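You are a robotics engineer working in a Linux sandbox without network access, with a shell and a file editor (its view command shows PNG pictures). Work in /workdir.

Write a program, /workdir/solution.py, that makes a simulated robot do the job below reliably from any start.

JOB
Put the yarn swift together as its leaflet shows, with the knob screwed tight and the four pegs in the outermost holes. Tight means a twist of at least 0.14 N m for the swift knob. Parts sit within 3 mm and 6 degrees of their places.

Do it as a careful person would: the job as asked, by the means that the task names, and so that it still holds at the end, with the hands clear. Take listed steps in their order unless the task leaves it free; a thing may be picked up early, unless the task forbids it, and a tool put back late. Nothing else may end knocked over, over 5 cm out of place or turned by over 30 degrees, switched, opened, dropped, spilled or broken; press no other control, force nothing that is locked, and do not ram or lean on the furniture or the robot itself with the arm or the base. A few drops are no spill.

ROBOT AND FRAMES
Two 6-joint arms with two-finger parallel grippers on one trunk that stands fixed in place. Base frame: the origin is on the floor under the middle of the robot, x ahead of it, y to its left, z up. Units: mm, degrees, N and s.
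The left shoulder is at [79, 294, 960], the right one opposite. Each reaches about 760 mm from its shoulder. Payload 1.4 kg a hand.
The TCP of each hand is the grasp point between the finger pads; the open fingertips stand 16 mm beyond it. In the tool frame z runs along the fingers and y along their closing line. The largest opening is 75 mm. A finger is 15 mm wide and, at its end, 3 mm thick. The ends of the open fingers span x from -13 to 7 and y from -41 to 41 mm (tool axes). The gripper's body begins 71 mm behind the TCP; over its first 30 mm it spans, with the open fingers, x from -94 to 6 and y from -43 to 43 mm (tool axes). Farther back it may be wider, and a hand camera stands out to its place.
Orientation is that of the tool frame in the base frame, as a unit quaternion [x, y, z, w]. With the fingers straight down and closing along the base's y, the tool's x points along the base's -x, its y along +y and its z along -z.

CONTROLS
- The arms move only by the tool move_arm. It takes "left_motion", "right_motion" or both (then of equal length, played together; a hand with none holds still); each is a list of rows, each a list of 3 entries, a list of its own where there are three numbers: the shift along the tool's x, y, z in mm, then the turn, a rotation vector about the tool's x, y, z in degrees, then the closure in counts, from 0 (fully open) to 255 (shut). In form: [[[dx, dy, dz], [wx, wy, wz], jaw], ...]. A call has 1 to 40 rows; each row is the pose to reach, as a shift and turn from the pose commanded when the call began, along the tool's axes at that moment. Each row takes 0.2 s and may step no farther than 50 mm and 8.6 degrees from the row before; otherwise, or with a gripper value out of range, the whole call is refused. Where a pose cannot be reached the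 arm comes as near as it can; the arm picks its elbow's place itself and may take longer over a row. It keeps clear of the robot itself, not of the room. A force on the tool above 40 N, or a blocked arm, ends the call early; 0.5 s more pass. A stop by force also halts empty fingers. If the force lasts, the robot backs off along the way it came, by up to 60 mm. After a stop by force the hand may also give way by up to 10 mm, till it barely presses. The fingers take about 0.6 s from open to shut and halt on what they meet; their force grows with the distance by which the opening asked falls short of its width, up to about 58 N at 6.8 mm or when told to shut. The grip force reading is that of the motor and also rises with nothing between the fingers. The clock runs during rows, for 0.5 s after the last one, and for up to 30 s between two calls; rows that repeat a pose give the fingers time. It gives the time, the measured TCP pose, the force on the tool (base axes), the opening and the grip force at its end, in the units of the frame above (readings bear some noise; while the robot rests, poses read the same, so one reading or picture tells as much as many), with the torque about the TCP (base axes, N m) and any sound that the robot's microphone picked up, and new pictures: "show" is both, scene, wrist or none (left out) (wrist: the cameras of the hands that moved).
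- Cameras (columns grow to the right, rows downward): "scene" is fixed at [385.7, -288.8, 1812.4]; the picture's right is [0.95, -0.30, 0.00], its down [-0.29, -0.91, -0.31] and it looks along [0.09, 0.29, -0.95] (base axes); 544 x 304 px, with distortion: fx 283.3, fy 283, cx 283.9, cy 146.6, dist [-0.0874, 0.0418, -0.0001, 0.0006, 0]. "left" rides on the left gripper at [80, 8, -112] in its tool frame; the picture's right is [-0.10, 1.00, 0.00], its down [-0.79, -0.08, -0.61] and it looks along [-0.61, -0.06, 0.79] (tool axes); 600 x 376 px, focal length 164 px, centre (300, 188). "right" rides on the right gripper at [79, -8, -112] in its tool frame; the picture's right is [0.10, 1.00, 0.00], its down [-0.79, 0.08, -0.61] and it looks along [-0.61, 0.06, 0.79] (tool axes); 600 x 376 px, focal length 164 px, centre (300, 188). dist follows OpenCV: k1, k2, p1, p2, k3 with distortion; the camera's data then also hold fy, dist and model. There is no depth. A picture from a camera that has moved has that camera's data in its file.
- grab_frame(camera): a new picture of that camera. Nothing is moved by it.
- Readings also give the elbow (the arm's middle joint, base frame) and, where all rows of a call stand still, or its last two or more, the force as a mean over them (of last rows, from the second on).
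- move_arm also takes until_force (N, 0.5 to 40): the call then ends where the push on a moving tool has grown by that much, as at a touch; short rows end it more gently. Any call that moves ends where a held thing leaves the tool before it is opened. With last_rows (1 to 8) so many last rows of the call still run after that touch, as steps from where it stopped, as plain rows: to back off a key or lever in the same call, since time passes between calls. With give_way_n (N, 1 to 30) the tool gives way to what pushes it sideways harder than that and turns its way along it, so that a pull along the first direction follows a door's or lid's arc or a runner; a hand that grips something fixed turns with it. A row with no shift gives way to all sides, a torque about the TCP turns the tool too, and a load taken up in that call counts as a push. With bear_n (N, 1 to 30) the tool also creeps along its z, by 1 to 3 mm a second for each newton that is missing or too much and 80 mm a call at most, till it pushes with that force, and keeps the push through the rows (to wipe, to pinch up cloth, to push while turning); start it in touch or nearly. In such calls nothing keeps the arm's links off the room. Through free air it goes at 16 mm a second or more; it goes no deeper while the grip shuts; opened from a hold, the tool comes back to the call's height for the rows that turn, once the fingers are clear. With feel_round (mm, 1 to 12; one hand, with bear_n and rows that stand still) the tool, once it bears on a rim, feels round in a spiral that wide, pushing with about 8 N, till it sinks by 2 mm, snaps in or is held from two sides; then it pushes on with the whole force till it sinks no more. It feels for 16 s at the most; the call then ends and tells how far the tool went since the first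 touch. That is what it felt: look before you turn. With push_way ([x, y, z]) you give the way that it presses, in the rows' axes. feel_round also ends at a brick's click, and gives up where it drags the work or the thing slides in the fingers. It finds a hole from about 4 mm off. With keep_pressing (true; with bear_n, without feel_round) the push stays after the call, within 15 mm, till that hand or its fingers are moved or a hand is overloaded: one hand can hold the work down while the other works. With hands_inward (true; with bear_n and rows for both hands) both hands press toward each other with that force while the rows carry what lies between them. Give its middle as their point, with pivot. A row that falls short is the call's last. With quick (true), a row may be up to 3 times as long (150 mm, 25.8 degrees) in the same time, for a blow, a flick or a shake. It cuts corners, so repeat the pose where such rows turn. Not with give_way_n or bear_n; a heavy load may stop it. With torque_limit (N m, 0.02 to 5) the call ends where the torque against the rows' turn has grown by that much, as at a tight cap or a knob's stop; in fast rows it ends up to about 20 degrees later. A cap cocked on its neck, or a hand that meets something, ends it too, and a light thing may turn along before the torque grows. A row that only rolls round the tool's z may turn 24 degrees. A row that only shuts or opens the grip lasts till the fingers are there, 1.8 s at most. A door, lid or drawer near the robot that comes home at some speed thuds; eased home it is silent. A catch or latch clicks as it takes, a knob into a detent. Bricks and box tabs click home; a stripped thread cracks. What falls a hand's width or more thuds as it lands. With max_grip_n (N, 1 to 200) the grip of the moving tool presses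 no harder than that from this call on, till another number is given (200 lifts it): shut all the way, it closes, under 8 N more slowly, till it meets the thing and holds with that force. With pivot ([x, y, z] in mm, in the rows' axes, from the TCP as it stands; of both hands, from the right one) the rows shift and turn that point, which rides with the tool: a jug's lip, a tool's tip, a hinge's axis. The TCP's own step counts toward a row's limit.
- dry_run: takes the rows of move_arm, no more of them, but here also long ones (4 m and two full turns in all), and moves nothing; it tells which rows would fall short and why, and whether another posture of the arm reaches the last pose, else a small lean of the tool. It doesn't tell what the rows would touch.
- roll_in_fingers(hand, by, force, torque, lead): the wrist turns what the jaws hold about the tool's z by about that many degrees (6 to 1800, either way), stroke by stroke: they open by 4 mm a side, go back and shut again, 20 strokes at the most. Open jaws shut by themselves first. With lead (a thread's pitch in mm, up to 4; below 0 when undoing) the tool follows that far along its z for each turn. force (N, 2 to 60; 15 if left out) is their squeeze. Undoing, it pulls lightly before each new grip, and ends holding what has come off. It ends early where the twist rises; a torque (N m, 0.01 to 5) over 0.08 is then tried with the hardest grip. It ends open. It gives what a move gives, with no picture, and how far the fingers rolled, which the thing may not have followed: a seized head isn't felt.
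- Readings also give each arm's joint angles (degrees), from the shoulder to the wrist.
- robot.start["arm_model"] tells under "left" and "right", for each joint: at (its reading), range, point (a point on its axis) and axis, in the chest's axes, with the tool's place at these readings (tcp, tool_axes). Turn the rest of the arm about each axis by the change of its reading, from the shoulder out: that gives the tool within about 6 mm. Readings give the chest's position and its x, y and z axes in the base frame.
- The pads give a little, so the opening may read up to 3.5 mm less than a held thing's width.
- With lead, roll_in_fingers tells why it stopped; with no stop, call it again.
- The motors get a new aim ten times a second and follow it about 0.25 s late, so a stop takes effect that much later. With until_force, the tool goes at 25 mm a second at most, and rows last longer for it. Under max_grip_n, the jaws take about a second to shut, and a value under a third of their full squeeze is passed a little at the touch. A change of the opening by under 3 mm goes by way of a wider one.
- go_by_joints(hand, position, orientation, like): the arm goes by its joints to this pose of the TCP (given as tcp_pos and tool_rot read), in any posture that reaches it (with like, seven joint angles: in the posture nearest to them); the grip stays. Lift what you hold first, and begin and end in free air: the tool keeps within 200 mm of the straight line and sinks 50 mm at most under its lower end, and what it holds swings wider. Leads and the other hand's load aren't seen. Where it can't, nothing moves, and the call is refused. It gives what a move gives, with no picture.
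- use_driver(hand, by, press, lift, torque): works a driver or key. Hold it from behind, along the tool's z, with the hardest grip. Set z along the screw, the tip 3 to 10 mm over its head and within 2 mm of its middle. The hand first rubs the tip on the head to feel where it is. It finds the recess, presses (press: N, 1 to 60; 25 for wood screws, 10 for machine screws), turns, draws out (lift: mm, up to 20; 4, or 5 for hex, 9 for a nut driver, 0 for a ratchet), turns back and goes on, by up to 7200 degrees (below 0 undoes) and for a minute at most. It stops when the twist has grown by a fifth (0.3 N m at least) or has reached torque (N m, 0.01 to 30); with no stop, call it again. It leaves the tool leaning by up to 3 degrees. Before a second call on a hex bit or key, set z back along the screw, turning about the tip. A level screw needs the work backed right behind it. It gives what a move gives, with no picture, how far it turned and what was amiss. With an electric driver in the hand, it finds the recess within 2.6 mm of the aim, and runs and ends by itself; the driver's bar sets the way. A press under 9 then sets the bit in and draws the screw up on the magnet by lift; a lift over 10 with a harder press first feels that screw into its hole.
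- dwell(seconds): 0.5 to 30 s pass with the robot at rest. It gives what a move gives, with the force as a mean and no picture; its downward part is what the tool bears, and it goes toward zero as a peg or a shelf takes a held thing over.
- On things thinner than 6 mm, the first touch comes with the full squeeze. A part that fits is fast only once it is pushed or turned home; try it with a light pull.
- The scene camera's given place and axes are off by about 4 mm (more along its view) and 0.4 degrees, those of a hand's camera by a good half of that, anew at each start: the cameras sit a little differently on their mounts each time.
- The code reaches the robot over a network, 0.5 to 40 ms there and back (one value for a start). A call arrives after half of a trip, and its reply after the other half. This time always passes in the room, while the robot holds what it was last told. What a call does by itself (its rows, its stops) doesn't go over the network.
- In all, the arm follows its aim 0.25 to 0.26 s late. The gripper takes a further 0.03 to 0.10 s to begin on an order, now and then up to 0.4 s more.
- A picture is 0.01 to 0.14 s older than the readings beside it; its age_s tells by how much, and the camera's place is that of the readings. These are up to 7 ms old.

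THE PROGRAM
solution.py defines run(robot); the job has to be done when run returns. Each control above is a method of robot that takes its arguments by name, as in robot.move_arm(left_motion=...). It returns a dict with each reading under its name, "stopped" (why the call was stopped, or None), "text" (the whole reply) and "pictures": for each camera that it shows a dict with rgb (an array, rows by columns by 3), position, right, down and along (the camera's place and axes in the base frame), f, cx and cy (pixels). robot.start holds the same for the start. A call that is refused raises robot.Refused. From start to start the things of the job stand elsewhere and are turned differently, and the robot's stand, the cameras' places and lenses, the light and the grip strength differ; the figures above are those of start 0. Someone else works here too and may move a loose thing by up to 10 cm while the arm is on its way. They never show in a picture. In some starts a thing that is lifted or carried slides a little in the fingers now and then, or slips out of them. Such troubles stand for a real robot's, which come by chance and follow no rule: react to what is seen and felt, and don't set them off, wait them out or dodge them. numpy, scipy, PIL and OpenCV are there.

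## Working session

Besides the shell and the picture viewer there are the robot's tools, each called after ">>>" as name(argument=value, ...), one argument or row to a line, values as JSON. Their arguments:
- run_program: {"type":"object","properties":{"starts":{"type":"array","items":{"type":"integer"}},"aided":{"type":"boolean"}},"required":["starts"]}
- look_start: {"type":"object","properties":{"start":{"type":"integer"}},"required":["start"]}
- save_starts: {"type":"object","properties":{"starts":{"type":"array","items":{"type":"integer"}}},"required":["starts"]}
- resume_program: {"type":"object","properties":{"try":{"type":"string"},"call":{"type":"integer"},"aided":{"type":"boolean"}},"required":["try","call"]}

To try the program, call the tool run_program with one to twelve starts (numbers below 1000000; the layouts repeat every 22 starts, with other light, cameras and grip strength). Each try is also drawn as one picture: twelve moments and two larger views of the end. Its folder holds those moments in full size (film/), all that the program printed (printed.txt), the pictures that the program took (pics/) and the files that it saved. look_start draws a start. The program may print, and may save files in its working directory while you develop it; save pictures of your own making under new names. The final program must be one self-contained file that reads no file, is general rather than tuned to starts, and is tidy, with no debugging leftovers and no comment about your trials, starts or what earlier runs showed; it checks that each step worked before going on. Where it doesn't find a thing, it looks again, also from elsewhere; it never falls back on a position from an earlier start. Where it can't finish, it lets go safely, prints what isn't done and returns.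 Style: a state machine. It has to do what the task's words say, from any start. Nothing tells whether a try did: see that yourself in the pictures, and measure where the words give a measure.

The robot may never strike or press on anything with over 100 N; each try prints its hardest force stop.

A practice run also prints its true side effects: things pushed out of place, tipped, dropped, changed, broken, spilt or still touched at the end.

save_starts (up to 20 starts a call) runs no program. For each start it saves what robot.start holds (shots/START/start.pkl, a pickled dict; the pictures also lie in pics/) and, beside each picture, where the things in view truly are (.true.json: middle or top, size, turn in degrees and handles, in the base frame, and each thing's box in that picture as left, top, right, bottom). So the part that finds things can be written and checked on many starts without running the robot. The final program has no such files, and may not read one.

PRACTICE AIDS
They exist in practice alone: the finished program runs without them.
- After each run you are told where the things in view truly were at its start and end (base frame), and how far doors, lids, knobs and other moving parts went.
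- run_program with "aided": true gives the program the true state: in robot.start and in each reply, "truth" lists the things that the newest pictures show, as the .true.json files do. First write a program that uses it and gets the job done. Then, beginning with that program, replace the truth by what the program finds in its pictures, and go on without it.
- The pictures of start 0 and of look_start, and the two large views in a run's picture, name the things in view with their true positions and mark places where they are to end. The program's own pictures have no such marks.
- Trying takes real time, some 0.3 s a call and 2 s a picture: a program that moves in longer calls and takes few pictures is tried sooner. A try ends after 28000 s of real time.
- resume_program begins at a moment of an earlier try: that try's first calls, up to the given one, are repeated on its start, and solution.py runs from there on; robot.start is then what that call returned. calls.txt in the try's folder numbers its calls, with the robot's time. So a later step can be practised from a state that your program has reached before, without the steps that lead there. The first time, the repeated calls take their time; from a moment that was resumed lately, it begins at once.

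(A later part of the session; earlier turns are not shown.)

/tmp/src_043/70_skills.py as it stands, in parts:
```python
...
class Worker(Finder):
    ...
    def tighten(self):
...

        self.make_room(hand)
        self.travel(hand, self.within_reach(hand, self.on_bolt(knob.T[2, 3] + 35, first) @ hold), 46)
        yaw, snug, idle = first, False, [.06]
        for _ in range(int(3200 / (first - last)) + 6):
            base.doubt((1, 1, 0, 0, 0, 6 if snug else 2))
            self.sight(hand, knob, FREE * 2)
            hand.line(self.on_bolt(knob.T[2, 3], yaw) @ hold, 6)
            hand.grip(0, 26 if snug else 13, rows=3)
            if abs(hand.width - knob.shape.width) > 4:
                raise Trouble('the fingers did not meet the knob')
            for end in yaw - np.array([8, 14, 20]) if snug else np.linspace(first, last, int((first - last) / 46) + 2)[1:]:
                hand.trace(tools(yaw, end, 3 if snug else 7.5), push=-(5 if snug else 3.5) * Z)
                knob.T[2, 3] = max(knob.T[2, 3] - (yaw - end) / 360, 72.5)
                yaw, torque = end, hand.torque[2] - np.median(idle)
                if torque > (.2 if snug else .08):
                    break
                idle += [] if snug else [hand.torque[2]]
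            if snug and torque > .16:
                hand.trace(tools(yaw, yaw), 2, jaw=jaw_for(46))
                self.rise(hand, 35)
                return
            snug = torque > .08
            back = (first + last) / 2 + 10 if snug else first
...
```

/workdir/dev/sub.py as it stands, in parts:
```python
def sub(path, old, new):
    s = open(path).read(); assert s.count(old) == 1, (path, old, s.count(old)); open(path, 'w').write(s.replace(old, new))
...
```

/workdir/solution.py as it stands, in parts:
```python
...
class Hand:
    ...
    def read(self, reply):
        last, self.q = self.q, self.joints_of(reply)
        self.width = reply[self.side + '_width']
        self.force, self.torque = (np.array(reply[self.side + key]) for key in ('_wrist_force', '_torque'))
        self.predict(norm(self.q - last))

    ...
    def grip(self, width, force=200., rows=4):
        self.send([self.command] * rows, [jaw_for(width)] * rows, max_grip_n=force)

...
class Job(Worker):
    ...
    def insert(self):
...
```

```bash
cd /workdir; cat src/50_bench.py src/60_find.py
```

```text
# ------------------------------------------------------------------------- the bench and its map

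ON_PLANE = np.array([1., 1., 0., 0., 0., .4])
FREE = np.array([1., 1., 1., 1., 1., 1.])
Z_TURN = np.array([0., 0., 0., 0., 0., 1.])
FINGER_ROOM = 16.
STAND_FRONT, STAND_TOP = 155., 895.


def grasps(kind):
    """Tool poses in a part's frame that pinch it, and how awkward each is."""
    shape, headings = SHAPES[kind], np.arange(0, 360, 15)
    if shape.boxes:
        offsets = np.array([20, 34, 46, 62, 80, 100])[:4 if shape.length < 300 else None]
        rolls, lifts = ((-8, 0, 8), (0, 5)) if shape.length < 300 else (np.arange(-21, 22, 3), (0,))
        offset, heading, pitch, roll, lift = grid(np.r_[-offsets, offsets], (0, 180), range(-10, 41, 10), rolls, lifts).T
    elif kind == 'peg':
        offset, heading, pitch, roll, lift = grid((0,), headings, range(10, 66, 5), (0,), (0,)).T
    else:
        offset, heading, pitch, roll, lift = grid((0,), headings, range(-24, 49, 6), (0,), (0, 4)).T
    R = spin(X, roll) @ aim(heading, pitch)
    place = np.outer(offset, X) - R @ (.5, 0, 2 if kind == 'peg' else 9)
    if kind == 'peg':
        place[:, 2] += 88
    else:
        tips = np.vstack(on_both_fingers(FINGER[:6], shape.width + FINGER_ROOM))
        place[:, 2] = 2. + lift - (R @ tips.T)[:, 2].min(1)
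    cost = (offset / 45) ** 2 + (roll / 6) ** 2 + lift / 2 + ((pitch - (35 if kind == 'peg' else 22)) / 18) ** 2
    return pose(R, place), cost


class Plan:
    """Which hand takes a part, how, and to which seat."""

    def __init__(self, hand, part, grasp, seat, cost):
        self.hand, self.part, self.grasp, self.seat, self.cost = hand, part, grasp, seat, cost


class Bench:
    """Both hands and what is known of the things before them."""

    def __init__(self, robot):
        self.robot = robot
        self.hands = [Hand(robot, side) for side in ('left', 'right')]
        self.things, self.view = {}, None

    def riders(self, part):
        """The part and all that rides on it."""
        return [thing for thing in self.things.values() if part in thing.lineage()]

    def match(self, hand, view, *sought):
        """Fit the hand and the things to a picture; `sought` ones may be far off."""
        things = list(self.things.values())
        if np.trace(hand.node.cov[3:, 3:]) > .6:
            align([view], things, hand.node)
        for thing in sought:
            align([view], things, thing)
        return Fit([view], things)

    def age(self, hand):
        """Allow for the little that things may have moved since the last look."""
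        for thing in self.things.values():
            if thing is hand.load:
                thing.T, thing.cov = hand.hold, np.zeros((6, 6))
                thing.doubt((.25, .25, 1.5, 0, 0, 0), shift(hand.T[:3, 3]))
                thing.doubt((0, 0, 0, .7, 2, .5), hand.T)
            elif thing.kind == 'lower' and thing.parent:
                thing.doubt((.1, .1, 0, .1, .1, 1))
            elif thing.kind == 'upper' and thing.parent:
                thing.doubt(Z_TURN * .5)
            elif thing.kind != 'board' and thing.parent is None:
                thing.doubt(ON_PLANE * (.7 if thing.kind == 'base' and hand.load else .15))

    def look(self, hand, part=None, doubt=None):
        """Take a picture and correct everything by it. What doesn't match is sought farther off."""
        view, sought = hand.view(), []
        self.age(hand)
        fit = self.match(hand, view)
        suspects = [(thing, Z_TURN * 12 if thing.parent else (3, 3, 0, 0, 0, 10)) for thing in fit.things
                    if thing.kind == 'base' or thing.kind == 'lower' and thing.parent is self.things.get('base')]
        for suspect, sigma in suspects + [(part, doubt)] * bool(part):
            riders = self.riders(suspect)
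            if fit.match(*riders) < .72 and (suspect is part or fit.shown(*riders) > 20):
                known = suspect.cov
                suspect.doubt(sigma, hand.T if suspect is hand.load else None)
                wider = self.match(hand, view, *sought, suspect)
                if wider.match(*riders) > fit.match(*riders) + .1:
                    fit, sought = wider, sought + [suspect]
                else:
                    suspect.cov = known
        around = [thing for thing in fit.things if thing is not hand.load and (thing is not part or thing.parent)]
        if fit.shown(*around) < 12:
            around = fit.things
        if fit.match(*around) < .65:
            hand.unsettle()
            fit = max(fit, self.match(hand, view, *sought), key=lambda f: f.match(*around))
        if fit.match(*around) < .5:
            return None
        if hand.load in sought:
            hand.hold = fit.corrected(hand.load)
        fit.keep()
        hand.learn()
        view.node.parent, self.view = copy.copy(hand.node), view
        return fit

    def gaps(self, points, spare=()):
        """How far points are from the table, the robot's stand and, less a margin, from the things."""
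        gaps = np.minimum(points[..., 2] - TABLE_TOP, np.maximum(points[..., 0] - STAND_FRONT, points[..., 2] - STAND_TOP))
        for thing in self.things.values():
            if thing not in spare and not any(hand.load is thing for hand in self.hands):
                margin = 0 if thing.kind == 'board' else 2.5
                gaps = np.minimum(gaps, thing.shape.distance(apply(inv(thing.world()), points)) - margin)
        return gaps

    def clearance(self, tools, width, spare=(), load=None):
        """How far the gripper, with a load in it, stays from everything else at these poses."""
        balls = gripper_balls(width)
        if load:
            hull = apply(load.T, load.shape.hull())
            balls = np.vstack([balls, np.c_[hull, np.zeros(len(hull))]])
        return (self.gaps(apply(tools, balls[:, :3]), spare) - balls[:, 3]).min(-1)

    def best_plan(self, part, seats, lift, extra):
        """The easiest way to take a part to one of the seats, coming from `lift` mm above it."""
        def strain(hand, tools, height):
            room = np.minimum(hand.calibration.inverse(tools)[1], hand.calibration.inverse(above(tools, height))[1] + 1)
            return np.where(room > 4, 14 / np.maximum(room, 4), np.inf)

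        holds, awkward = grasps(part.kind)
        opening, best = part.shape.width + FINGER_ROOM, None
        if part.parent is None and self.gaps(apply(above(part.world(), np.array([20, 35])), part.shape.hull()), [part]).min() < -2:
            return None
        for hand in self.hands:
            picks = part.world() @ holds
            cost = awkward + strain(hand, picks, 22)
            usable = np.flatnonzero(cost < np.inf)
            usable = usable[np.argsort(cost[usable])][:400]
            if len(usable):
                gap = self.clearance(picks[usable], opening, [part])
                usable = usable[gap > 1][:120]
            if len(usable) == 0:
                continue
            total = cost[usable, None] + extra + strain(hand, seats @ holds[usable, None], lift)
            for flat in np.argsort(total, None)[:300]:
                i, k = np.unravel_index(flat, total.shape)
                if total[i, k] >= (best.cost if best else np.inf):
                    break
                if self.clearance(above(seats[k] @ holds[usable[i]], 3), part.shape.width + 12, [part]) > 1:
                    best = Plan(hand, part, holds[usable[i]], k, total[i, k])
        return best

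    @staticmethod
    def within_reach(hand, tools):
        """The poses, drawn toward the arm's foot as far as it takes to reach them."""
        for _ in range(5):
            inward = unit((hand.kinematics.points[0] - tools[..., :3, 3]) * (1, 1, 0))
            tools = shift(inward * np.clip(4 - hand.calibration.inverse(tools)[1], 0, 40)[..., None]) @ tools
        return tools

    def climb(self, hand, start, height):
        """True joint angles on the way up from a pose."""
        return hand.calibration.inverse(self.within_reach(hand, above(start, height * np.r_[0, eased(height, 25)])))[0]

    def rise(self, hand, height):
        hand.follow(self.climb(hand, hand.T, height)[1:])

    def travel(self, hand, goal, width=None):
        """Go to a pose through free air, over the things in the way."""
        if hand.adrift:
            hand.anchor()
        top, best = max(hand.T[2, 3], goal[2, 3]), None
        for level in (0, top, top + 25, top + 50, top + 80, top + 120, top + 160):
            up, down = (self.climb(hand, T, max(level - T[2, 3], 0)) for T in (hand.T, goal))
            ends = hand.calibration.forward(np.array([up[-1], down[-1]]))
            length = max(norm(ends[1, :3, 3] - ends[0, :3, 3]), 5 * abs(down[-1] - up[-1]).max())
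            probes = up[-1] + np.outer(np.linspace(0, 1, int(length / 12) + 2), down[-1] - up[-1])
            gap = self.clearance(hand.calibration.forward(probes), max(hand.width, width or 0), load=hand.load).min()
            if best is None or gap > best[0]:
                across = up[-1] + np.outer(eased(length, 36), down[-1] - up[-1])
                best = gap, np.vstack([up[1:] if level > hand.T[2, 3] else up[:0], across,
                                       down[-2::-1] if level > goal[2, 3] else down[:0]])
            if gap > 15:
                break
        if best[0] < 3:
            raise Trouble(f'there is no free way for the {hand.side} hand')
        hand.follow(best[1], None if width is None else jaw_for(width))


# -------------------------------------------------------------------------------------- finding

BARS, DISCS = ('lower', 'upper', 'rack', 'base', 'foot'), ('spacer', 'knob', 'washer')
PEGS = ('peg1', 'peg2', 'peg3', 'peg4')
CELL = 4.
PLAN_X, PLAN_Y = np.arange(240, 841, CELL), np.arange(-720, 621, CELL)
PLAN = grid(PLAN_X, PLAN_Y)
LIGHT_WOOD, DARK_WOOD = (.25, .6, .03), (-.33, .73, -.04)
TINT_BESIDE_BOARD = dict(lower=LIGHT_WOOD, upper=LIGHT_WOOD, rack=LIGHT_WOOD, base=DARK_WOOD, foot=DARK_WOOD,
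                         washer=DARK_WOOD, peg=DARK_WOOD, spacer=(.48, .33, 0), knob=(-.8, .21, -.03))


def on_plan(height):
    return np.c_[PLAN, np.full(len(PLAN), height)]


def blobs(likeness, weight, length, width, yaws, rim=14):
    """The best places for a bar or disc in a plan of the bench: score, x, y and yaw."""
    weight, likeness = (a.reshape(len(PLAN_X), -1).astype(np.float32) for a in (weight, likeness))
    reach = int((np.hypot(length, width) / 2 + rim) / CELL) + 2
    offsets = grid(*[np.arange(-reach, reach + 1) * CELL] * 2)
    scores = []
    for yaw in yaws:
        local = offsets @ spin(Z, yaw)[:2, :2]
        out = (abs(local) - (length / 2, width / 2)).max(1) if length > width else norm(local, axis=1) - width / 2
        means = []
        for zone, least in ((out < -2, .55), ((out > 3) & (out < 3 + rim), .3)):
            kernel = (zone / zone.sum()).reshape(2 * reach + 1, -1).astype(np.float32)
            seen, found = (cv2.filter2D(a, -1, kernel, borderType=cv2.BORDER_CONSTANT) for a in (weight, weight * likeness))
            means.append(found / np.maximum(seen, least))
        scores.append(means[0] - means[1])
    score, yaw = np.max(scores, 0).ravel(), np.array(yaws)[np.argmax(scores, 0).ravel()]
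    peaks = []
    while len(peaks) < 4 and score.max() > .15:
        i = score.argmax()
        peaks.append((score[i], *PLAN[i], yaw[i]))
        local = (PLAN - PLAN[i]) @ spin(Z, yaw[i])[:2, :2]
        score[(abs(local) < (length * .7, width)).all(1)] = 0
    return peaks


class Finder(Bench):
    """Finds the things in the pictures, without knowing where they are."""

    def __init__(self, robot):
        super().__init__(robot)
        picture = robot.start['pictures']['scene']
        self.given_camera = frame([picture[axis] for axis in ('right', 'down', 'along')], picture['position'])
        self.scene_camera, self.astray = Node(self.given_camera), {}

    def scene(self):
        """A new picture from the fixed camera, with the robot's arms left out."""
        view = View(self.robot.grab_frame(camera='scene')['pictures']['scene'], self.scene_camera)
        for hand in self.hands:
            for points in hand.limbs():
                view.hide(points)
        return view

    def find_board(self, views):
        """Place the board, and the fixed camera by it; gives the share of its edges that were seen."""
        self.scene_camera.put(self.given_camera, None, 0)
        blue, weight = np.zeros((2, len(PLAN)))
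        for view in views:
            uv = view.project(on_plan(BOARD_TOP))[0]
            bright, red, green = tints(view.soft)[view.pixels(uv)].T
            blue += view.shows(uv) & (bright > 4.1) & (red < -.02) & (abs(green) < .11)
            weight += view.shows(uv)
        peaks = blobs(blue / np.maximum(weight, 1), weight > 0, *2 * BOARD_HALF, np.arange(-110, -69, 2), 30)
        if not peaks or peaks[0][0] < .35:
            return 0
        _, x, y, yaw = peaks[0]
        board = self.things['board'] = Node(pose(spin(Z, yaw), (x, y, BOARD_TOP)), None, (12, 6, 0, 0, 0, 1.5), 'board')
        self.scene_camera.doubt((1, 1, 8, .1, .1, 0))
        for node in (board, self.scene_camera):
            align(views, [board], node)
        fit = Fit(views, [board])
        fit.keep()
        board.cov, self.scene_camera.cov = np.zeros((6, 6)), np.diag([4, 4, 9, .04, .04, .04])
        return fit.match(board)

    def candidates(self, kind, views, others):
        """Places where something of the part's colour and size lies."""
        shape, board = SHAPES[kind], self.things['board']
        points = on_plan(BOARD_TOP + min(shape.height, 20) / 2)
        over_board = (abs(apply(inv(board.T), points)[:, :2]) < BOARD_HALF).all(1)
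        likeness, weight, clear = np.zeros((3, len(points)))
        for view in views:
            uv, seen = view.project(points)
            free = view.shows(uv, [apply(thing.world(), thing.shape.hull()) for thing in others if thing is not board])
            tint = tints(view.soft)[view.pixels(uv)]
            if (free & over_board).sum() > 500:
                unlike = (tint - np.median(tint[free & over_board], 0) - TINT_BESIDE_BOARD[kind]) / (.24, .2, .1)
                sharpness = free * view.f * (view.node.world()[2, 3] - BOARD_TOP) / (seen ** 2).sum(1)
                likeness += sharpness * np.exp(-(unlike ** 2).sum(1) / 2)
                weight += sharpness
        usable = (weight > .05) & (over_board | (TINT_BESIDE_BOARD[kind] is not LIGHT_WOOD))
        return blobs(likeness / (weight + 1e-6), usable, shape.length, shape.width,
                     np.arange(-90, 90, 3) if shape.boxes else [0])

    def rests(self, kind, x, y, yaw):
        """Ways in which a part may lie near a place, on the board, on the table or leaning on the board's edge."""
        shape, board, flat = SHAPES[kind], self.things['board'].T, spin(Z, yaw)
        local = apply(inv(board), np.array([x, y, 0]))[:2]
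        edge = np.argmax(abs(local) - BOARD_HALF)
        outward, beyond = board[:3, edge] * np.sign(local[edge]), abs(local[edge]) - BOARD_HALF[edge]
        reach = abs(outward @ flat[:, :2]) @ (shape.length, shape.width) / 2 if shape.boxes else shape.width / 2
        half, step = shape.height / 2, BOARD_TOP - TABLE_TOP - 1
        tilts = np.geomspace(np.radians(47), np.arcsin(step / 2 / reach), 30)
        overhangs = step / np.tan(tilts) - reach * np.cos(tilts) + half * np.sin(tilts)
        ways, along = {}, 8 if shape.boxes else 3
        for change in (0, -4, 4):
            centre = np.array([x, y, 0]) + outward * change
            if beyond + change < 1:
                ways.setdefault('board', (pose(flat, centre + Z * BOARD_TOP), (along, 3, 0, 0, 0, 1.5)))
            elif beyond + change > reach:
                ways.setdefault('table', (pose(flat, centre + Z * (TABLE_TOP + 1)), (along, 3, 1, 0, 0, 1.5)))
            else:
                tilt = np.interp(beyond + change, overhangs, tilts)
                R = spin(np.cross(Z, outward), np.degrees(tilt)) @ flat
                centre[2] = TABLE_TOP + 1 + reach * np.sin(tilt) + half * np.cos(tilt)
                ways[change] = pose(R, centre - R[:, 2] * half), (along, 2.5, 1.5, 5, 1.5 if shape.boxes else 5, 1.5)
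        return [Node(T, None, sigma, kind) for T, sigma in ways.values()]

    def settle(self, part, views, others):
        """Fit a guessed part to the pictures; gives the share of its edges that they bear out."""
        align(views, others + [part], part)
        fit = Fit(views, others + [part], (3, 2), part)
        fit.keep()
        return fit.match(part) * min(fit.shown(part) / 3, 1)

    def find(self, name, views, least=1.05):
        """Look for a part all over the bench; tells whether it was found."""
        kind, part = name.rstrip('1234'), self.things.get(name) or self.astray.get(name)
        others = [thing for thing in self.things.values() if part not in thing.lineage()]
        best, most = None, least
        for score, x, y, yaw in self.candidates(kind, views, others):
            far = part is not None and norm(part.world()[:2, 3] - (x, y)) > 150
            for guess in self.rests(kind, x, y, yaw) if score + .9 > most else ():
                merit = score + self.settle(guess, views, others) - .15 * far
                if merit > most:
                    best, most = guess, merit
        if best is None:
            return False
        if part is None:
            part = best
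        elif best.shape.boxes and best.T[:3, 0] @ part.world()[:3, 0] < 0:
            best.T = best.T @ pose(spin(Z, 180))
        part.T, part.cov, part.parent = best.T, best.cov * 4, None
        self.things[name] = self.astray.pop(name, part)
        if kind == 'rack':
            for peg, x in zip(PEGS, (75, 25, -25, -75)):
                self.things.setdefault(peg, Node(shift((x, 0, 4)), part, (.3, .3, 0, .7, .7, 0), 'peg'))
        return True

    def tell_apart(self, views, *names):
        """Swap two bars of one size if their notches suit the pictures better that way."""
        def evidence():
            fit = Fit(views, list(self.things.values()), (2,), a, b)
            return fit.shown(a, b) * (fit.match(a, b) - .6)

        a, b = (self.things[name] for name in names)
        before = evidence()
        a.T, a.cov, b.T, b.cov = b.T, b.cov, a.T, a.cov
        if evidence() < before:
            a.T, a.cov, b.T, b.cov = b.T, b.cov, a.T, a.cov

    def park(self, hand):
        """Draw a hand back; the left one no farther out than the board goes, as the room may end there."""
        end = self.things['board'].T[1, 3] + BOARD_HALF[0] if self.things else 0
        rest = pose(aim(0, 8), (285, np.clip(end, 280, 440), 970)) if hand.side == 'left' else pose(aim(-25, 8), (250, -490, 970))
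        if norm(hand.T[:3, 3] - rest[:3, 3]) > 40:
            self.travel(hand, rest)

    def survey(self):
        """Find all things and calibrate both arms by them."""
        self.things, views = {}, [self.scene()]
        self.find_board(views)
        for hand in self.hands:
            self.park(hand)
        views.append(self.scene())
        if self.find_board(views) < .4:
            raise Trouble('the parts board is not to be seen')
        for name in BARS[:2]:
            if self.find(name, views, .75):
                self.things[name].doubt(ON_PLANE * 4)
        for hand in self.hands:
            seen = list(itertools.islice(self.overlook(hand), 2))
            if len(seen) < 2:
                raise Trouble(f'the {hand.side} camera does not make out the board')
            views += seen
        self.things = dict(board=self.things['board'])
        for name in BARS + DISCS:
            if not self.find(name, views):
                self.search(name)
        self.tell_apart(views, 'lower', 'upper')
        self.tell_apart(views, 'base', 'foot')
        Fit(views, list(self.things.values()), (3, 2)).keep()

    def make_room(self, hand):
        for other in self.hands:
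            if other is not hand:
                self.park(other)

    def overlook(self, hand):
        """Yields pictures from high above the hand's half of the board."""
        side, (x, y) = 1 if hand.side == 'left' else -1, self.things['board'].T[:2, 3]
        self.make_room(hand)
        for heading, pitch, ahead, aside, height in ((20, 0, -110, 290, 970), (55, 20, -90, 190, 945),
                                                     (0, 10, -160, 200, 990), (35, -10, -40, 260, 950)):
            tool = pose(aim(-side * heading, pitch), (x + ahead, y * .7 + side * aside, height))
            self.travel(hand, self.within_reach(hand, tool), OPEN)
            if self.look(hand):
                yield self.view

    def search(self, name):
        """Look for a part in new pictures, from more and more places, the nearest first."""
        if name in self.things and not any(thing.parent is self.things[name] for thing in self.things.values()):
            self.astray[name] = self.things.pop(name)
        last = self.things.get(name) or self.astray.get(name)
        views = []
        for hand in self.hands if last and last.world()[1, 3] > 0 else self.hands[::-1]:
            for view in self.overlook(hand):
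                views.append(view)
                if len(views) > 1 and self.find(name, views + [self.scene()]):
                    return
        raise Trouble(f'the {name} is not to be found')
```

```bash
cd /workdir; ls runs | tail -20; for r in runs/043*; do echo $r; grep -n "twist" $r/log.txt | tail -14 | awk '{printf "%s ", $4} END {print ""}'; done; ls runs/043_start3; cat runs/043_start3/printed.txt | head -20
```

```text
032_start21
032_start3
032_start7
032_start9
033_start1
033_start2
034_start2
035_start1
036_start1
037_start2
038_start3
038_start9
039_start3
040_start9
041_start2
042_start9
043_start17
043_start21
043_start3
043_start4
runs/043_start17
0.04 0.06 -0.04 0.04 0.06 0.07 0.05 -0.02 0.07 0.07 0.27 -0.02 0.24 0.61 
runs/043_start21
0.11 0.07 0.05 0.04 0.03 0.01 0.06 0.04 -0.03 0.01 0.08 0.24 0.04 0.44 
runs/043_start3
0.05 0.09 0.04 0.01 0.09 0.09 0.05 0.06 -0.03 0.09 0.11 0.3 -0.01 0.33 
runs/043_start4
0.09 0.07 -0.03 0.04 0.07 0.05 0.03 -0.01 0.07 0.14 0.3 -0.01 0.2 0.34 
calls.txt
film
film.png
log.txt
ov
pics
printed.txt
replies.pkl
solution.py
state_123.pkl
state_13.pkl
state_145.pkl
state_163.pkl
state_175.pkl
state_185.pkl
state_206.pkl
state_23.pkl
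state_308.pkl
state_319.pkl
state_332.pkl
state_343.pkl
state_360.pkl
state_370.pkl
state_383.pkl
state_392.pkl
state_405.pkl
state_426.pkl
state_48.pkl
state_58.pkl
state_70.pkl
state_80.pkl
state_94.pkl
END [] {} real 1201 cpu 65
```

```bash
cd /workdir; dev/lg 043_start21 043_start4; cat dev/sub.py
```

```text
043_start21
0 t0 begin survey: 
board [ 0. -7.] 0.2 (knob 21) 
13 t24.7 fetch foot: (rc1.0off-37z19pitch20roll0se) pick4 >21 hover5 sink hover2 sink
43 t70.9 fetch spacer: (rc0.4off-3z19pitch24roll0sea) pick
!! 45 spacer/fetch: the spacer lies elsewhere ['pick'] 
45 t76.1 recover spacer: 
45 t76.1 fetch spacer: (rc0.4off-3z19pitch24roll0sea) pick2
!! 48 spacer/fetch: the spacer is not where it was ['pick', 'sight'] 
48 t78.5 recover spacer: 
57 t91.8 fetch spacer: (rc0.4off-3z19pitch24roll0sea) pick5 >67 hover5 sink2
85 t128.4 fetch lower: (lc3.2off15z21pitch40roll6sea) pick4 >94 hover5 sink feel sink2
116 t180.8 fetch upper: (rc13.6off51z26pitch38roll-18)
116 t180.8 bring_in_reach upper: NONE2 pull10
136 t217.0 fetch upper: (rc3.4off66z21pitch30roll-3se) pick5 >147 hover4 sink hover sink
165 t263.7 fetch washer: (rc0.6off-4z19pitch30roll0sea) pick4 >173 hover4 sink2
189 t296.0 fetch knob: (rc0.4off-2z19pitch24roll0sea) pick4 >197 hover5 height3 hover5 height6
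242 t377.3 screw_down tightening: 13 strokes
345 t617.3 fetch peg1: (lc0.2off0z90pitch35roll0seat) pick4 >353 hover3 depth2
368 t650.2 fetch peg2: (lc0.3off0z90pitch35roll0seat) pick4 >376 hover2 depth2
389 t681.9 fetch peg3: (lc0.6off1z90pitch40roll0seat) pick4 >397 hover3 depth2
413 t719.8 fetch peg4: (lc2.7off1z89pitch60roll0seat) pick4 >421 hover3 depth2
436 t756.5 inspect inspection: turn_arms4
455 t791.2 withdraw inspection: 
END [] {'spacer': 2} real 1236 cpu 69 
043_start4
0 t0 begin survey: 
board [5. 7.] 0.2 
12 t21.1 fetch foot: (rc1.0off-37z19pitch20roll0se) pick4 >20 hover2 sink hover3 sink
39 t71.8 fetch spacer: (rc0.4off-3z19pitch24roll0sea) pick5 >49 hover4 sink2
65 t108.4 fetch lower: (rc2.8off25z20pitch40roll-3se) pick5 >76 hover4 sink2
92 t151.3 fetch upper: (rc9.7off39z25pitch38roll-15s)
92 t151.3 bring_in_reach upper: NONE2 pull10
112 t183.7 fetch upper: (rc2.7off-29z20pitch40roll-3s) pick5 >124 hover3 sink hover2 sink wiggle sink wiggle sink
148 t246.9 fetch washer: (rc0.2off-3z19pitch24roll0sea) pick5 >159 hover5 sink2
178 t284.2 fetch knob: (rc0.2off-3z19pitch24roll0sea) pick5 >188 hover3 height3
205 t319.5 screw_down tightening: 13 strokes
308 t557.7 fetch peg1: (lc0.2off-0z90pitch35roll0sea) pick4 >317 hover3 depth2
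332 t599.3 fetch peg2: (lc0.3off0z90pitch35roll0seat) pick4 >340 hover2 depth2
353 t633.9 fetch peg3: (rc1.4off1z90pitch50roll0seat) pick5 >365 hover2 depth2
378 t680.1 fetch peg4: (rc2.7off1z89pitch60roll0seat) pick5 >388 hover3 depth2
403 t719.0 inspect inspection: turn_arms4
!! 423 inspection/inspect: the arms do not lie over the feet [] 
423 t760.5 recover inspection: 
423 t760.5 inspect inspection: turn_arms4
443 t799.7 withdraw inspection: 
END [] {'inspection': 1} real 1278 cpu 67 
def sub(path, old, new):
    s = open(path).read(); assert s.count(old) == 1, (path, old, s.count(old)); open(path, 'w').write(s.replace(old, new))
def sub_def(path, name, new):
    "replace a method (4-space indent) by name"
    import re
    s = open(path).read(); m = re.search(r'^    def ' + name + r'\(.*?(?=^    def |^    @|^    # |^\S|\Z)', s, re.S | re.M); assert m, name
    open(path, 'w').write(s[:m.start()] + new.strip('\n') + '\n' + ('\n' if m.end() < len(s) else '') + ('\n' if m.end() < len(s) and s[m.end()] != ' ' else '') + s[m.end():])
```

```bash
cd /workdir; python - <<'E'
import sys; sys.path.insert(0,'dev')
from sub import *
p='src/70_skills.py'
sub(p,"hand.grip(0, 26 if snug else 13, rows=3)","hand.grip(0, 22 if snug else 13, rows=3)")
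sub(p,"""            for end in yaw - np.array([8, 14, 20]) if snug else np.linspace(first, last, int((first - last) / 46) + 2)[1:]:
""","""            stops = yaw - np.arange(6, 19, 3) if snug else np.linspace(first, last, int((first - last) / 46) + 2)[1:]
            for end in stops:
""")
sub(p,"if torque > (.2 if snug else .08):","if torque > (.18 if snug else .08):")
E
dev/mk dev/head.py dev/full.py; python -c "import ast;ast.parse(open('solution.py').read())"; nproc; free -g; df -h /workdir | tail -1
```

```text
2
               total        used        free      shared  buff/cache   available
Mem:               3           0           3           0           0           3
Swap:              0           0           0
/dev/vda        252G  3.9G   78G   5% /
```

>>> run_program(
  starts=[5,6,7,8,10,11,12,13,14,15,16,18],
)

```text
start 5: the program ran to its end; ended at 448 s after 282 calls; force stops 0; side effects: none; picture: runs/044_start5/film.png
truly, at the start (base frame, mm): cross foot middle [482.0, -412.0, 757.0], turned 104.0 degrees; nylon spacer middle [513.0, -235.0, 760.0], turned -76.0 degrees; wooden washer middle [575.0, -328.0, 755.0], turned 143.0 degrees; swift arm middle [587.0, 53.0, 758.0], turned -90.0 degrees; swift arm middle [648.0, -7.0, 758.0], turned -90.0 degrees; skein peg middle [472.0, 353.0, 816.0], turned -90.0 degrees; skein peg middle [472.0, 303.0, 816.0], turned -90.0 degrees; skein peg middle [472.0, 253.0, 816.0], turned -90.0 degrees; skein peg middle [472.0, 203.0, 816.0], turned -90.0 degrees; swift knob middle [497.0, -102.0, 759.0], turned -70.0 degrees; swift base middle [472.0, 23.0, 790.0], turned -45.0 degrees; blue parts board middle [522.0, 23.0, 754.0], turned -90.0 degrees
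truly, at the end (base frame, mm): cross foot middle [470.0, 21.0, 759.0], turned -136.0 degrees; wooden washer middle [470.0, 21.0, 815.0], turned -172.0 degrees; swift arm middle [471.0, 21.0, 800.0], turned -106.0 degrees; swift arm middle [471.0, 21.0, 800.0], turned 165.0 degrees; skein peg middle [472.0, 353.0, 816.0], turned -90.0 degrees; skein peg middle [472.0, 303.0, 816.0], turned -90.0 degrees; skein peg middle [472.0, 253.0, 816.0], turned -90.0 degrees; skein peg middle [472.0, 203.0, 816.0], turned -90.0 degrees; swift knob middle [497.0, -102.0, 759.0], turned -70.0 degrees
!! 102 upper/bring_in_reach: the upper is not where it was ['m', 'pull', 'sight']
!! 171 knob/fetch: the knob is not where it was ['pick', 'sight']
!! 189 knob/fetch: the knob is not where it was ['pick', 'sight']
!! 207 knob/fetch: the knob is not where it was ['pick', 'sight']
!! 225 knob/fetch: the knob is not where it was ['pick', 'sight']
!! 243 knob/fetch: the knob is not where it was ['pick', 'sight']
!! 261 knob/fetch: the knob is not where it was ['pick', 'sight']
!! 279 knob/fetch: the knob is not where it was ['pick', 'sight']
Not done: knob, tightening, peg1, peg2, peg3, peg4, inspection; the knob is not where it was.
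END ['knob', 'tightening', 'peg1', 'peg2', 'peg3', 'peg4', 'inspection'] {'upper': 1, 'knob': 7} real 738 cpu 69

start 6: the program ran to its end; ended at 831 s after 459 calls; force stops 0; side effects: none; picture: runs/044_start6/film.png
truly, at the start (base frame, mm): cross foot middle [422.0, -297.0, 759.0], turned -90.0 degrees; nylon spacer middle [342.0, -322.0, 751.0], turned -86.0 degrees; wooden washer middle [579.0, -330.0, 755.0], turned 89.0 degrees; swift arm middle [587.0, 3.0, 758.0], turned -90.0 degrees; swift arm middle [648.0, -57.0, 758.0], turned -90.0 degrees; skein peg middle [472.0, 303.0, 816.0], turned -90.0 degrees; skein peg middle [472.0, 253.0, 816.0], turned -90.0 degrees; skein peg middle [472.0, 203.0, 816.0], turned -90.0 degrees; skein peg middle [472.0, 153.0, 816.0], turned -90.0 degrees; swift knob middle [570.0, -384.0, 759.0], turned -77.0 degrees; swift base middle [472.0, -27.0, 790.0], turned -45.0 degrees; blue parts board middle [522.0, -27.0, 754.0], turned -90.0 degrees
truly, at the end (base frame, mm): cross foot middle [470.0, -30.0, 759.0], turned 44.0 degrees; nylon spacer middle [470.0, -30.0, 780.0], turned -115.0 degrees; wooden washer middle [470.0, -29.0, 815.0], turned 97.0 degrees; swift arm middle [469.0, -30.0, 800.0], turned -135.0 degrees; swift arm middle [469.0, -30.0, 800.0], turned 135.0 degrees; skein peg middle [611.0, -171.0, 856.0], turned 146.0 degrees; skein peg middle [329.0, -173.0, 856.0], turned 102.0 degrees; skein peg middle [328.0, 111.0, 856.0], turned -146.0 degrees; skein peg middle [610.0, 112.0, 856.0], turned -169.0 degrees; swift knob middle [470.0, -30.0, 832.0], turned -79.0 degrees
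!! 165 knob/fetch: the knob is not where it was ['pick', 'sight']
END [] {'knob': 1} real 1407 cpu 72

start 7: the program ran to its end; ended at 977 s after 572 calls; force stops 0; side effects: none; picture: runs/044_start7/film.png
truly, at the start (base frame, mm): cross foot middle [462.0, -371.0, 758.0], turned 69.0 degrees; nylon spacer middle [574.0, -412.0, 751.0], turned -111.0 degrees; wooden washer middle [367.0, -299.0, 753.0], turned -62.0 degrees; swift arm middle [587.0, 53.0, 758.0], turned -90.0 degrees; swift arm middle [648.0, -7.0, 758.0], turned -90.0 degrees; skein peg middle [472.0, 353.0, 816.0], turned -90.0 degrees; skein peg middle [472.0, 303.0, 816.0], turned -90.0 degrees; skein peg middle [472.0, 253.0, 816.0], turned -90.0 degrees; skein peg middle [472.0, 203.0, 816.0], turned -90.0 degrees; swift knob middle [558.0, -296.0, 759.0], turned -128.0 degrees; swift base middle [472.0, 23.0, 790.0], turned -45.0 degrees; blue parts board middle [522.0, 23.0, 754.0], turned -90.0 degrees
truly, at the end (base frame, mm): cross foot middle [468.0, 27.0, 759.0], turned 40.0 degrees; nylon spacer middle [468.0, 26.0, 780.0], turned -63.0 degrees; wooden washer middle [468.0, 26.0, 815.0], turned -175.0 degrees; swift arm middle [469.0, 26.0, 800.0], turned -142.0 degrees; swift arm middle [469.0, 26.0, 800.0], turned 129.0 degrees; skein peg middle [595.0, -129.0, 856.0], turned -130.0 degrees; skein peg middle [312.0, -98.0, 856.0], turned -92.0 degrees; skein peg middle [342.0, 181.0, 856.0], turned 73.0 degrees; skein peg middle [626.0, 150.0, 856.0], turned 147.0 degrees; swift knob middle [468.0, 26.0, 832.0], turned -64.0 degrees
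!! 20 foot/fetch: the foot is not where it was ['pick', 'sight']
  STOP 43 t: 83.9
left_tcp_pos: [280.7, 427.1, 973.4]
left_tool_rot: [-0.004, 0.995, 0.008, 0.095]
left_wrist_force: [0.3, 0.1, 0.0]
left_torque: [-0.01, 0.0, -0.01]
left_width: 74.9
left_grip_force: 0.2
left_joint angles: [-28.3, -4.7, 0.0, 109.6, 65.0, 85.7, -27.4]
left_elbow: [59.1, 299.0, 1223.1]
right_tc
!! 43 foot/insert: the right arm stopped: stopped in row 8 (right hand): the held thing left the tool; the commanded pose is now the measured one ['thread', 'approach', 'travel']
!! 551 inspection/inspect: the arms do not lie over the feet []
END [] {'foot': 2, 'inspection': 1} real 1668 cpu 94

start 8: the program ran to its end; ended at 791 s after 453 calls; force stops 0; side effects: none; picture: runs/044_start8/film.png
truly, at the start (base frame, mm): cross foot middle [444.0, -266.0, 759.0], turned -66.0 degrees; nylon spacer middle [531.0, -93.0, 760.0], turned 86.0 degrees; wooden washer middle [558.0, -292.0, 755.0], turned -14.0 degrees; swift arm middle [587.0, 103.0, 758.0], turned -90.0 degrees; swift arm middle [648.0, 43.0, 758.0], turned -90.0 degrees; skein peg middle [472.0, 403.0, 816.0], turned -90.0 degrees; skein peg middle [472.0, 353.0, 816.0], turned -90.0 degrees; skein peg middle [472.0, 303.0, 816.0], turned -90.0 degrees; skein peg middle [472.0, 253.0, 816.0], turned -90.0 degrees; swift knob middle [579.0, -153.0, 759.0], turned -6.0 degrees; swift base middle [472.0, 73.0, 790.0], turned -45.0 degrees; blue parts board middle [522.0, 73.0, 754.0], turned -90.0 degrees
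truly, at the end (base frame, mm): cross foot middle [469.0, 69.0, 759.0], turned 43.0 degrees; nylon spacer middle [468.0, 69.0, 780.0], turned 112.0 degrees; wooden washer middle [469.0, 69.0, 815.0], turned 45.0 degrees; swift arm middle [469.0, 69.0, 800.0], turned -48.0 degrees; swift arm middle [469.0, 69.0, 800.0], turned 42.0 degrees; skein peg middle [617.0, 203.0, 856.0], turned -172.0 degrees; skein peg middle [601.0, -80.0, 856.0], turned -151.0 degrees; skein peg middle [321.0, -65.0, 856.0], turned -119.0 degrees; skein peg middle [336.0, 219.0, 856.0], turned -82.0 degrees; swift knob middle [468.0, 69.0, 832.0], turned 22.0 degrees
END [] {} real 1410 cpu 72

start 10: the program ran to its end; ended at 785 s after 431 calls; force stops 0; side effects: none; picture: runs/044_start10/film.png
truly, at the start (base frame, mm): cross foot middle [422.0, -347.0, 759.0], turned -90.0 degrees; nylon spacer middle [557.0, -306.0, 760.0], turned 114.0 degrees; wooden washer middle [347.0, -174.0, 746.0], turned -112.0 degrees; swift arm middle [587.0, -47.0, 758.0], turned -90.0 degrees; swift arm middle [648.0, -107.0, 758.0], turned -90.0 degrees; skein peg middle [472.0, 253.0, 816.0], turned -90.0 degrees; skein peg middle [472.0, 203.0, 816.0], turned -90.0 degrees; skein peg middle [472.0, 153.0, 816.0], turned -90.0 degrees; skein peg middle [472.0, 103.0, 816.0], turned -90.0 degrees; swift knob middle [531.0, -415.0, 759.0], turned 11.0 degrees; swift base middle [472.0, -77.0, 790.0], turned -45.0 degrees; blue parts board middle [522.0, -77.0, 754.0], turned -90.0 degrees
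truly, at the end (base frame, mm): cross foot middle [462.0, -76.0, 759.0], turned 32.0 degrees; nylon spacer middle [462.0, -76.0, 780.0], turned 120.0 degrees; wooden washer middle [462.0, -76.0, 815.0], turned -72.0 degrees; swift arm middle [461.0, -76.0, 800.0], turned -138.0 degrees; swift arm middle [461.0, -76.0, 800.0], turned 131.0 degrees; skein peg middle [592.0, -227.0, 856.0], turned -154.0 degrees; skein peg middle [313.0, -210.0, 856.0], turned 160.0 degrees; skein peg middle [609.0, 58.0, 856.0], turned -153.0 degrees; skein peg middle [330.0, 75.0, 856.0], turned -128.0 degrees; swift knob middle [462.0, -76.0, 832.0], turned 65.0 degrees
!! 420 inspection/inspect: the foot does not show in its place []
END [] {'inspection': 1} real 1325 cpu 73

start 11: the program ran to its end; ended at 784 s after 438 calls; force stops 0; side effects: none; picture: runs/044_start11/film.png
truly, at the start (base frame, mm): cross foot middle [448.0, -322.0, 759.0], turned -55.0 degrees; nylon spacer middle [577.0, -289.0, 760.0], turned 125.0 degrees; wooden washer middle [579.0, -187.0, 755.0], turned 44.0 degrees; swift arm middle [587.0, 103.0, 758.0], turned -90.0 degrees; swift arm middle [648.0, 43.0, 758.0], turned -90.0 degrees; skein peg middle [472.0, 403.0, 816.0], turned -90.0 degrees; skein peg middle [472.0, 353.0, 816.0], turned -90.0 degrees; skein peg middle [472.0, 303.0, 816.0], turned -90.0 degrees; skein peg middle [472.0, 253.0, 816.0], turned -90.0 degrees; swift knob middle [637.0, -243.0, 759.0], turned -115.0 degrees; swift base middle [472.0, 73.0, 790.0], turned -45.0 degrees; blue parts board middle [522.0, 73.0, 754.0], turned -90.0 degrees
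truly, at the end (base frame, mm): cross foot middle [471.0, 73.0, 759.0], turned 44.0 degrees; nylon spacer middle [471.0, 73.0, 780.0], turned 171.0 degrees; wooden washer middle [471.0, 73.0, 815.0], turned 117.0 degrees; swift arm middle [471.0, 73.0, 800.0], turned -44.0 degrees; swift arm middle [471.0, 73.0, 800.0], turned 45.0 degrees; skein peg middle [615.0, -65.0, 856.0], turned 118.0 degrees; skein peg middle [612.0, 215.0, 856.0], turned -146.0 degrees; skein peg middle [330.0, -69.0, 856.0], turned -11.0 degrees; skein peg middle [326.0, 211.0, 856.0], turned -100.0 degrees; swift knob middle [471.0, 73.0, 832.0], turned -43.0 degrees
!! 417 inspection/inspect: the arms do not lie over the feet []
END [] {'inspection': 1} real 1351 cpu 65

start 12: the program ran to its end; ended at 752 s after 412 calls; force stops 0; side effects: none; picture: runs/044_start12/film.png
truly, at the start (base frame, mm): cross foot middle [422.0, -347.0, 759.0], turned -90.0 degrees; nylon spacer middle [486.0, -243.0, 760.0], turned -90.0 degrees; wooden washer middle [368.0, -399.0, 753.0], turned -54.0 degrees; swift arm middle [587.0, -47.0, 758.0], turned -90.0 degrees; swift arm middle [648.0, -107.0, 758.0], turned -90.0 degrees; skein peg middle [472.0, 253.0, 816.0], turned -90.0 degrees; skein peg middle [472.0, 203.0, 816.0], turned -90.0 degrees; skein peg middle [472.0, 153.0, 816.0], turned -90.0 degrees; skein peg middle [472.0, 103.0, 816.0], turned -90.0 degrees; swift knob middle [576.0, -432.0, 759.0], turned -112.0 degrees; swift base middle [472.0, -77.0, 790.0], turned -45.0 degrees; blue parts board middle [522.0, -77.0, 754.0], turned -90.0 degrees
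truly, at the end (base frame, mm): cross foot middle [461.0, -79.0, 759.0], turned 44.0 degrees; nylon spacer middle [461.0, -79.0, 780.0], turned -57.0 degrees; wooden washer middle [461.0, -79.0, 815.0], turned -93.0 degrees; swift arm middle [461.0, -79.0, 800.0], turned -133.0 degrees; swift arm middle [461.0, -79.0, 800.0], turned 136.0 degrees; skein peg middle [603.0, -219.0, 856.0], turned -170.0 degrees; skein peg middle [324.0, -225.0, 856.0], turned 151.0 degrees; skein peg middle [597.0, 66.0, 856.0], turned -147.0 degrees; skein peg middle [318.0, 61.0, 856.0], turned 151.0 degrees; swift knob middle [461.0, -79.0, 832.0], turned -46.0 degrees
truly, parts that move: cream kit box right back ear turns from 90 (shut) to 0 (open) degrees: 0 at the start, 0 to 0 on the way, 0 at the end; cream kit box right side turns from 90 (shut) to 0 (open) degrees: 0 at the start, 0 to 0 on the way, 0 at the end; cream kit box right lid wing turns from 90 (shut) to 0 (open) degrees: 0 at the start, 0 to 0 on the way, 0 at the end; cream kit box lid flap turns from 90 (shut) to 0 (open) degrees: 0 at the start, 0 to 0 on the way, 0 at the end; cream kit box lid turns from 90 (shut) to 0 (open) degrees: 0 at the start, 0 to 0 on the way, 0 at the end; cream kit box back wall turns from 90 (shut) to 0 (open) degrees: -0 at the start, -0 to -0 on the way, -0 at the end
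END [] {} real 1337 cpu 66

start 13: the program ran to its end; ended at 830 s after 461 calls; force stops 0; side effects: none; picture: runs/044_start13/film.png
truly, at the start (base frame, mm): cross foot middle [403.0, -267.0, 759.0], turned -95.0 degrees; nylon spacer middle [627.0, -279.0, 760.0], turned -108.0 degrees; wooden washer middle [477.0, -353.0, 755.0], turned -117.0 degrees; swift arm middle [587.0, 53.0, 758.0], turned -90.0 degrees; swift arm middle [648.0, -7.0, 758.0], turned -90.0 degrees; skein peg middle [472.0, 353.0, 816.0], turned -90.0 degrees; skein peg middle [472.0, 303.0, 816.0], turned -90.0 degrees; skein peg middle [472.0, 253.0, 816.0], turned -90.0 degrees; skein peg middle [472.0, 203.0, 816.0], turned -90.0 degrees; swift knob middle [591.0, -344.0, 759.0], turned -149.0 degrees
truly, at the end (base frame, mm): cross foot middle [459.0, 24.0, 759.0], turned -136.0 degrees; nylon spacer middle [459.0, 24.0, 780.0], turned -70.0 degrees; wooden washer middle [459.0, 25.0, 815.0], turned -128.0 degrees; swift arm middle [459.0, 25.0, 800.0], turned -133.0 degrees; swift arm middle [459.0, 25.0, 800.0], turned -45.0 degrees; skein peg middle [602.0, -115.0, 856.0], turned 165.0 degrees; skein peg middle [322.0, -120.0, 856.0], turned 137.0 degrees; skein peg middle [317.0, 165.0, 856.0], turned 101.0 degrees; skein peg middle [596.0, 170.0, 856.0], turned -167.0 degrees; swift knob middle [459.0, 24.0, 832.0], turned -83.0 degrees
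!! 158 upper/verify: the upper does not sit right []
END [] {'upper': 1} real 1455 cpu 77

start 14: the program ran to its end; ended at 781 s after 456 calls; force stops 0; side effects: none; picture: runs/044_start14/film.png
truly, at the start (base frame, mm): cross foot middle [532.0, -306.0, 759.0], turned 13.0 degrees; nylon spacer middle [521.0, -225.0, 760.0], turned -130.0 degrees; wooden washer middle [548.0, -417.0, 755.0], turned -84.0 degrees; swift arm middle [637.0, 3.0, 758.0], turned -90.0 degrees; swift arm middle [698.0, -57.0, 758.0], turned -90.0 degrees; skein peg middle [522.0, 303.0, 816.0], turned -90.0 degrees; skein peg middle [522.0, 253.0, 816.0], turned -90.0 degrees; skein peg middle [522.0, 203.0, 816.0], turned -90.0 degrees; skein peg middle [522.0, 153.0, 816.0], turned -90.0 degrees; swift knob middle [405.0, -198.0, 750.0], turned 160.0 degrees
truly, at the end (base frame, mm): cross foot middle [519.0, -29.0, 759.0], turned 44.0 degrees; nylon spacer middle [518.0, -29.0, 780.0], turned -83.0 degrees; wooden washer middle [518.0, -29.0, 815.0], turned 18.0 degrees; swift arm middle [518.0, -28.0, 800.0], turned -48.0 degrees; swift arm middle [518.0, -29.0, 800.0], turned -137.0 degrees; skein peg middle [664.0, 108.0, 856.0], turned -77.0 degrees; skein peg middle [652.0, -177.0, 856.0], turned -123.0 degrees; skein peg middle [384.0, 120.0, 856.0], turned -40.0 degrees; skein peg middle [371.0, -165.0, 856.0], turned -33.0 degrees; swift knob middle [519.0, -29.0, 832.0], turned -125.0 degrees
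END [] {} real 1356 cpu 77

start 15: the program ran to its end; ended at 1079 s after 629 calls; force stops 0; side effects: none; picture: runs/044_start15/film.png
truly, at the start (base frame, mm): cross foot middle [483.0, -397.0, 759.0], turned 95.0 degrees; nylon spacer middle [522.0, -179.0, 760.0], turned 97.0 degrees; wooden washer middle [423.0, -149.0, 755.0], turned -72.0 degrees; swift arm middle [637.0, 3.0, 758.0], turned -90.0 degrees; swift arm middle [698.0, -57.0, 758.0], turned -90.0 degrees; skein peg middle [522.0, 303.0, 816.0], turned -90.0 degrees; skein peg middle [522.0, 253.0, 816.0], turned -90.0 degrees; skein peg middle [522.0, 203.0, 816.0], turned -90.0 degrees; skein peg middle [522.0, 153.0, 816.0], turned -90.0 degrees; swift knob middle [638.0, -415.0, 759.0], turned 23.0 degrees
truly, at the end (base frame, mm): cross foot middle [496.0, -16.0, 759.0], turned -127.0 degrees; nylon spacer middle [496.0, -16.0, 780.0], turned 125.0 degrees; wooden washer middle [496.0, -16.0, 815.0], turned 28.0 degrees; swift arm middle [496.0, -16.0, 800.0], turned -76.0 degrees; swift arm middle [495.0, -16.0, 800.0], turned 14.0 degrees; skein peg middle [750.0, 41.0, 782.0], turned -93.0 degrees; skein peg middle [542.0, -210.0, 856.0], turned -145.0 degrees; skein peg middle [449.0, 178.0, 856.0], turned -42.0 degrees; skein peg middle [301.0, -63.0, 856.0], turned -132.0 degrees; swift knob middle [496.0, -16.0, 832.0], turned 87.0 degrees
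!! 505 peg4/verify: the peg4 does not sit right []
!! 519 peg4/insert: the left arm cannot reach that far ['plug', 'approach', 'hover']
!! 541 peg4/insert: the left arm cannot reach that far ['plug', 'approach', 'hover']
!! 545 peg4/insert: the peg is not where it was ['plug', 'approach', 'hover']
!! 578 peg4/recover: the peg4 is not to be found ['regain', 'search']
!! 603 peg4/fetch: the peg4 is not to be found ['search']
!! 628 peg4/fetch: the peg4 is not to be found ['search']
Not done: peg4, inspection; the peg4 is not to be found.
END ['peg4', 'inspection'] {'peg4': 7} real 1878 cpu 125

start 16: the program ran to its end; ended at 775 s after 435 calls; force stops 0; side effects: none; picture: runs/044_start16/film.png
truly, at the start (base frame, mm): cross foot middle [422.0, -247.0, 759.0], turned -90.0 degrees; nylon spacer middle [585.0, -221.0, 760.0], turned -85.0 degrees; wooden washer middle [525.0, -123.0, 755.0], turned -11.0 degrees; swift arm middle [587.0, 53.0, 758.0], turned -90.0 degrees; swift arm middle [648.0, -7.0, 758.0], turned -90.0 degrees; skein peg middle [472.0, 353.0, 816.0], turned -90.0 degrees; skein peg middle [472.0, 303.0, 816.0], turned -90.0 degrees; skein peg middle [472.0, 253.0, 816.0], turned -90.0 degrees; skein peg middle [472.0, 203.0, 816.0], turned -90.0 degrees; swift knob middle [623.0, -311.0, 759.0], turned -87.0 degrees
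truly, at the end (base frame, mm): cross foot middle [468.0, 22.0, 759.0], turned -137.0 degrees; nylon spacer middle [468.0, 22.0, 780.0], turned -65.0 degrees; wooden washer middle [468.0, 21.0, 815.0], turned -5.0 degrees; swift arm middle [468.0, 22.0, 800.0], turned -133.0 degrees; swift arm middle [468.0, 22.0, 800.0], turned 136.0 degrees; skein peg middle [611.0, -117.0, 856.0], turned 125.0 degrees; skein peg middle [331.0, -123.0, 856.0], turned -9.0 degrees; skein peg middle [325.0, 161.0, 856.0], turned -168.0 degrees; skein peg middle [605.0, 167.0, 856.0], turned 104.0 degrees; swift knob middle [468.0, 22.0, 832.0], turned -24.0 degrees
END [] {} real 1337 cpu 73

start 18: the program ran to its end; ended at 1226 s after 621 calls; force stops 0; side effects: none; picture: runs/044_start18/film.png
truly, at the start (base frame, mm): cross foot middle [448.0, -185.0, 759.0], turned 152.0 degrees; nylon spacer middle [474.0, -60.0, 760.0], turned 98.0 degrees; wooden washer middle [478.0, -332.0, 753.0], turned 27.0 degrees; swift arm middle [587.0, 103.0, 758.0], turned -90.0 degrees; swift arm middle [648.0, 43.0, 758.0], turned -90.0 degrees; skein peg middle [472.0, 403.0, 816.0], turned -90.0 degrees; skein peg middle [472.0, 353.0, 816.0], turned -90.0 degrees; skein peg middle [472.0, 303.0, 816.0], turned -90.0 degrees; skein peg middle [472.0, 253.0, 816.0], turned -90.0 degrees; swift knob middle [600.0, -174.0, 759.0], turned 82.0 degrees
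truly, at the end (base frame, mm): cross foot middle [473.0, 75.0, 759.0], turned -150.0 degrees; swift arm middle [474.0, 75.0, 800.0], turned -52.0 degrees; swift arm middle [474.0, 75.0, 800.0], turned 39.0 degrees; skein peg middle [472.0, 403.0, 816.0], turned -90.0 degrees; skein peg middle [472.0, 353.0, 816.0], turned -90.0 degrees; skein peg middle [408.0, 342.0, 757.0], turned -152.0 degrees; skein peg middle [351.0, 232.0, 856.0], turned -130.0 degrees; swift knob middle [473.0, 75.0, 832.0], turned 129.0 degrees; swift base middle [473.0, 75.0, 790.0], turned -61.0 degrees; blue parts board middle [522.0, 73.0, 754.0], turned -90.0 degrees
  STOP 23 t: 56.0
left_tcp_pos: [287.2, 437.0, 970.2]
left_tool_rot: [-0.003, 0.997, -0.014, 0.081]
left_wrist_force: [-0.8, 0.8, 0.1]
left_torque: [0.0, 0.0, -0.01]
left_width: 74.9
left_grip_force: 0.1
left_joint angles: [-30.2, 0.1, 0.0, 105.7, 66.8, 83.9, -29.5]
left_elbow: [77.9, 310.1, 1224.1]
right_tcp
!! 23 foot/insert: the right arm stopped: stopped in row 10 (right hand): the held thing left the tool; the commanded pose is now the measured one ['thread', 'approach', 'travel']
!! 184 washer/fetch: the washer is not where it was ['pick', 'sight']
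!! 351 peg1/fetch: the peg lies elsewhere ['pick']
!! 451 peg2/insert: the peg does not go into its hole ['plug']
!! 508 peg2/insert: the peg does not go into its hole ['plug']
!! 529 peg2/fetch: the peg is not where it was ['pick', 'sight']
!! 541 peg2/fetch: the peg is not where it was ['pick', 'sight']
!! 569 peg2/recover: the peg2 is not to be found ['regain', 'search']
!! 594 peg2/fetch: the peg2 is not to be found ['search']
!! 619 peg2/fetch: the peg2 is not to be found ['search']
Not done: peg2, peg3, peg4, inspection; the peg2 is not to be found.
END ['peg2', 'peg3', 'peg4', 'inspection'] {'foot': 1, 'washer': 1, 'peg1': 1, 'peg2': 7} real 2036 cpu 159
```

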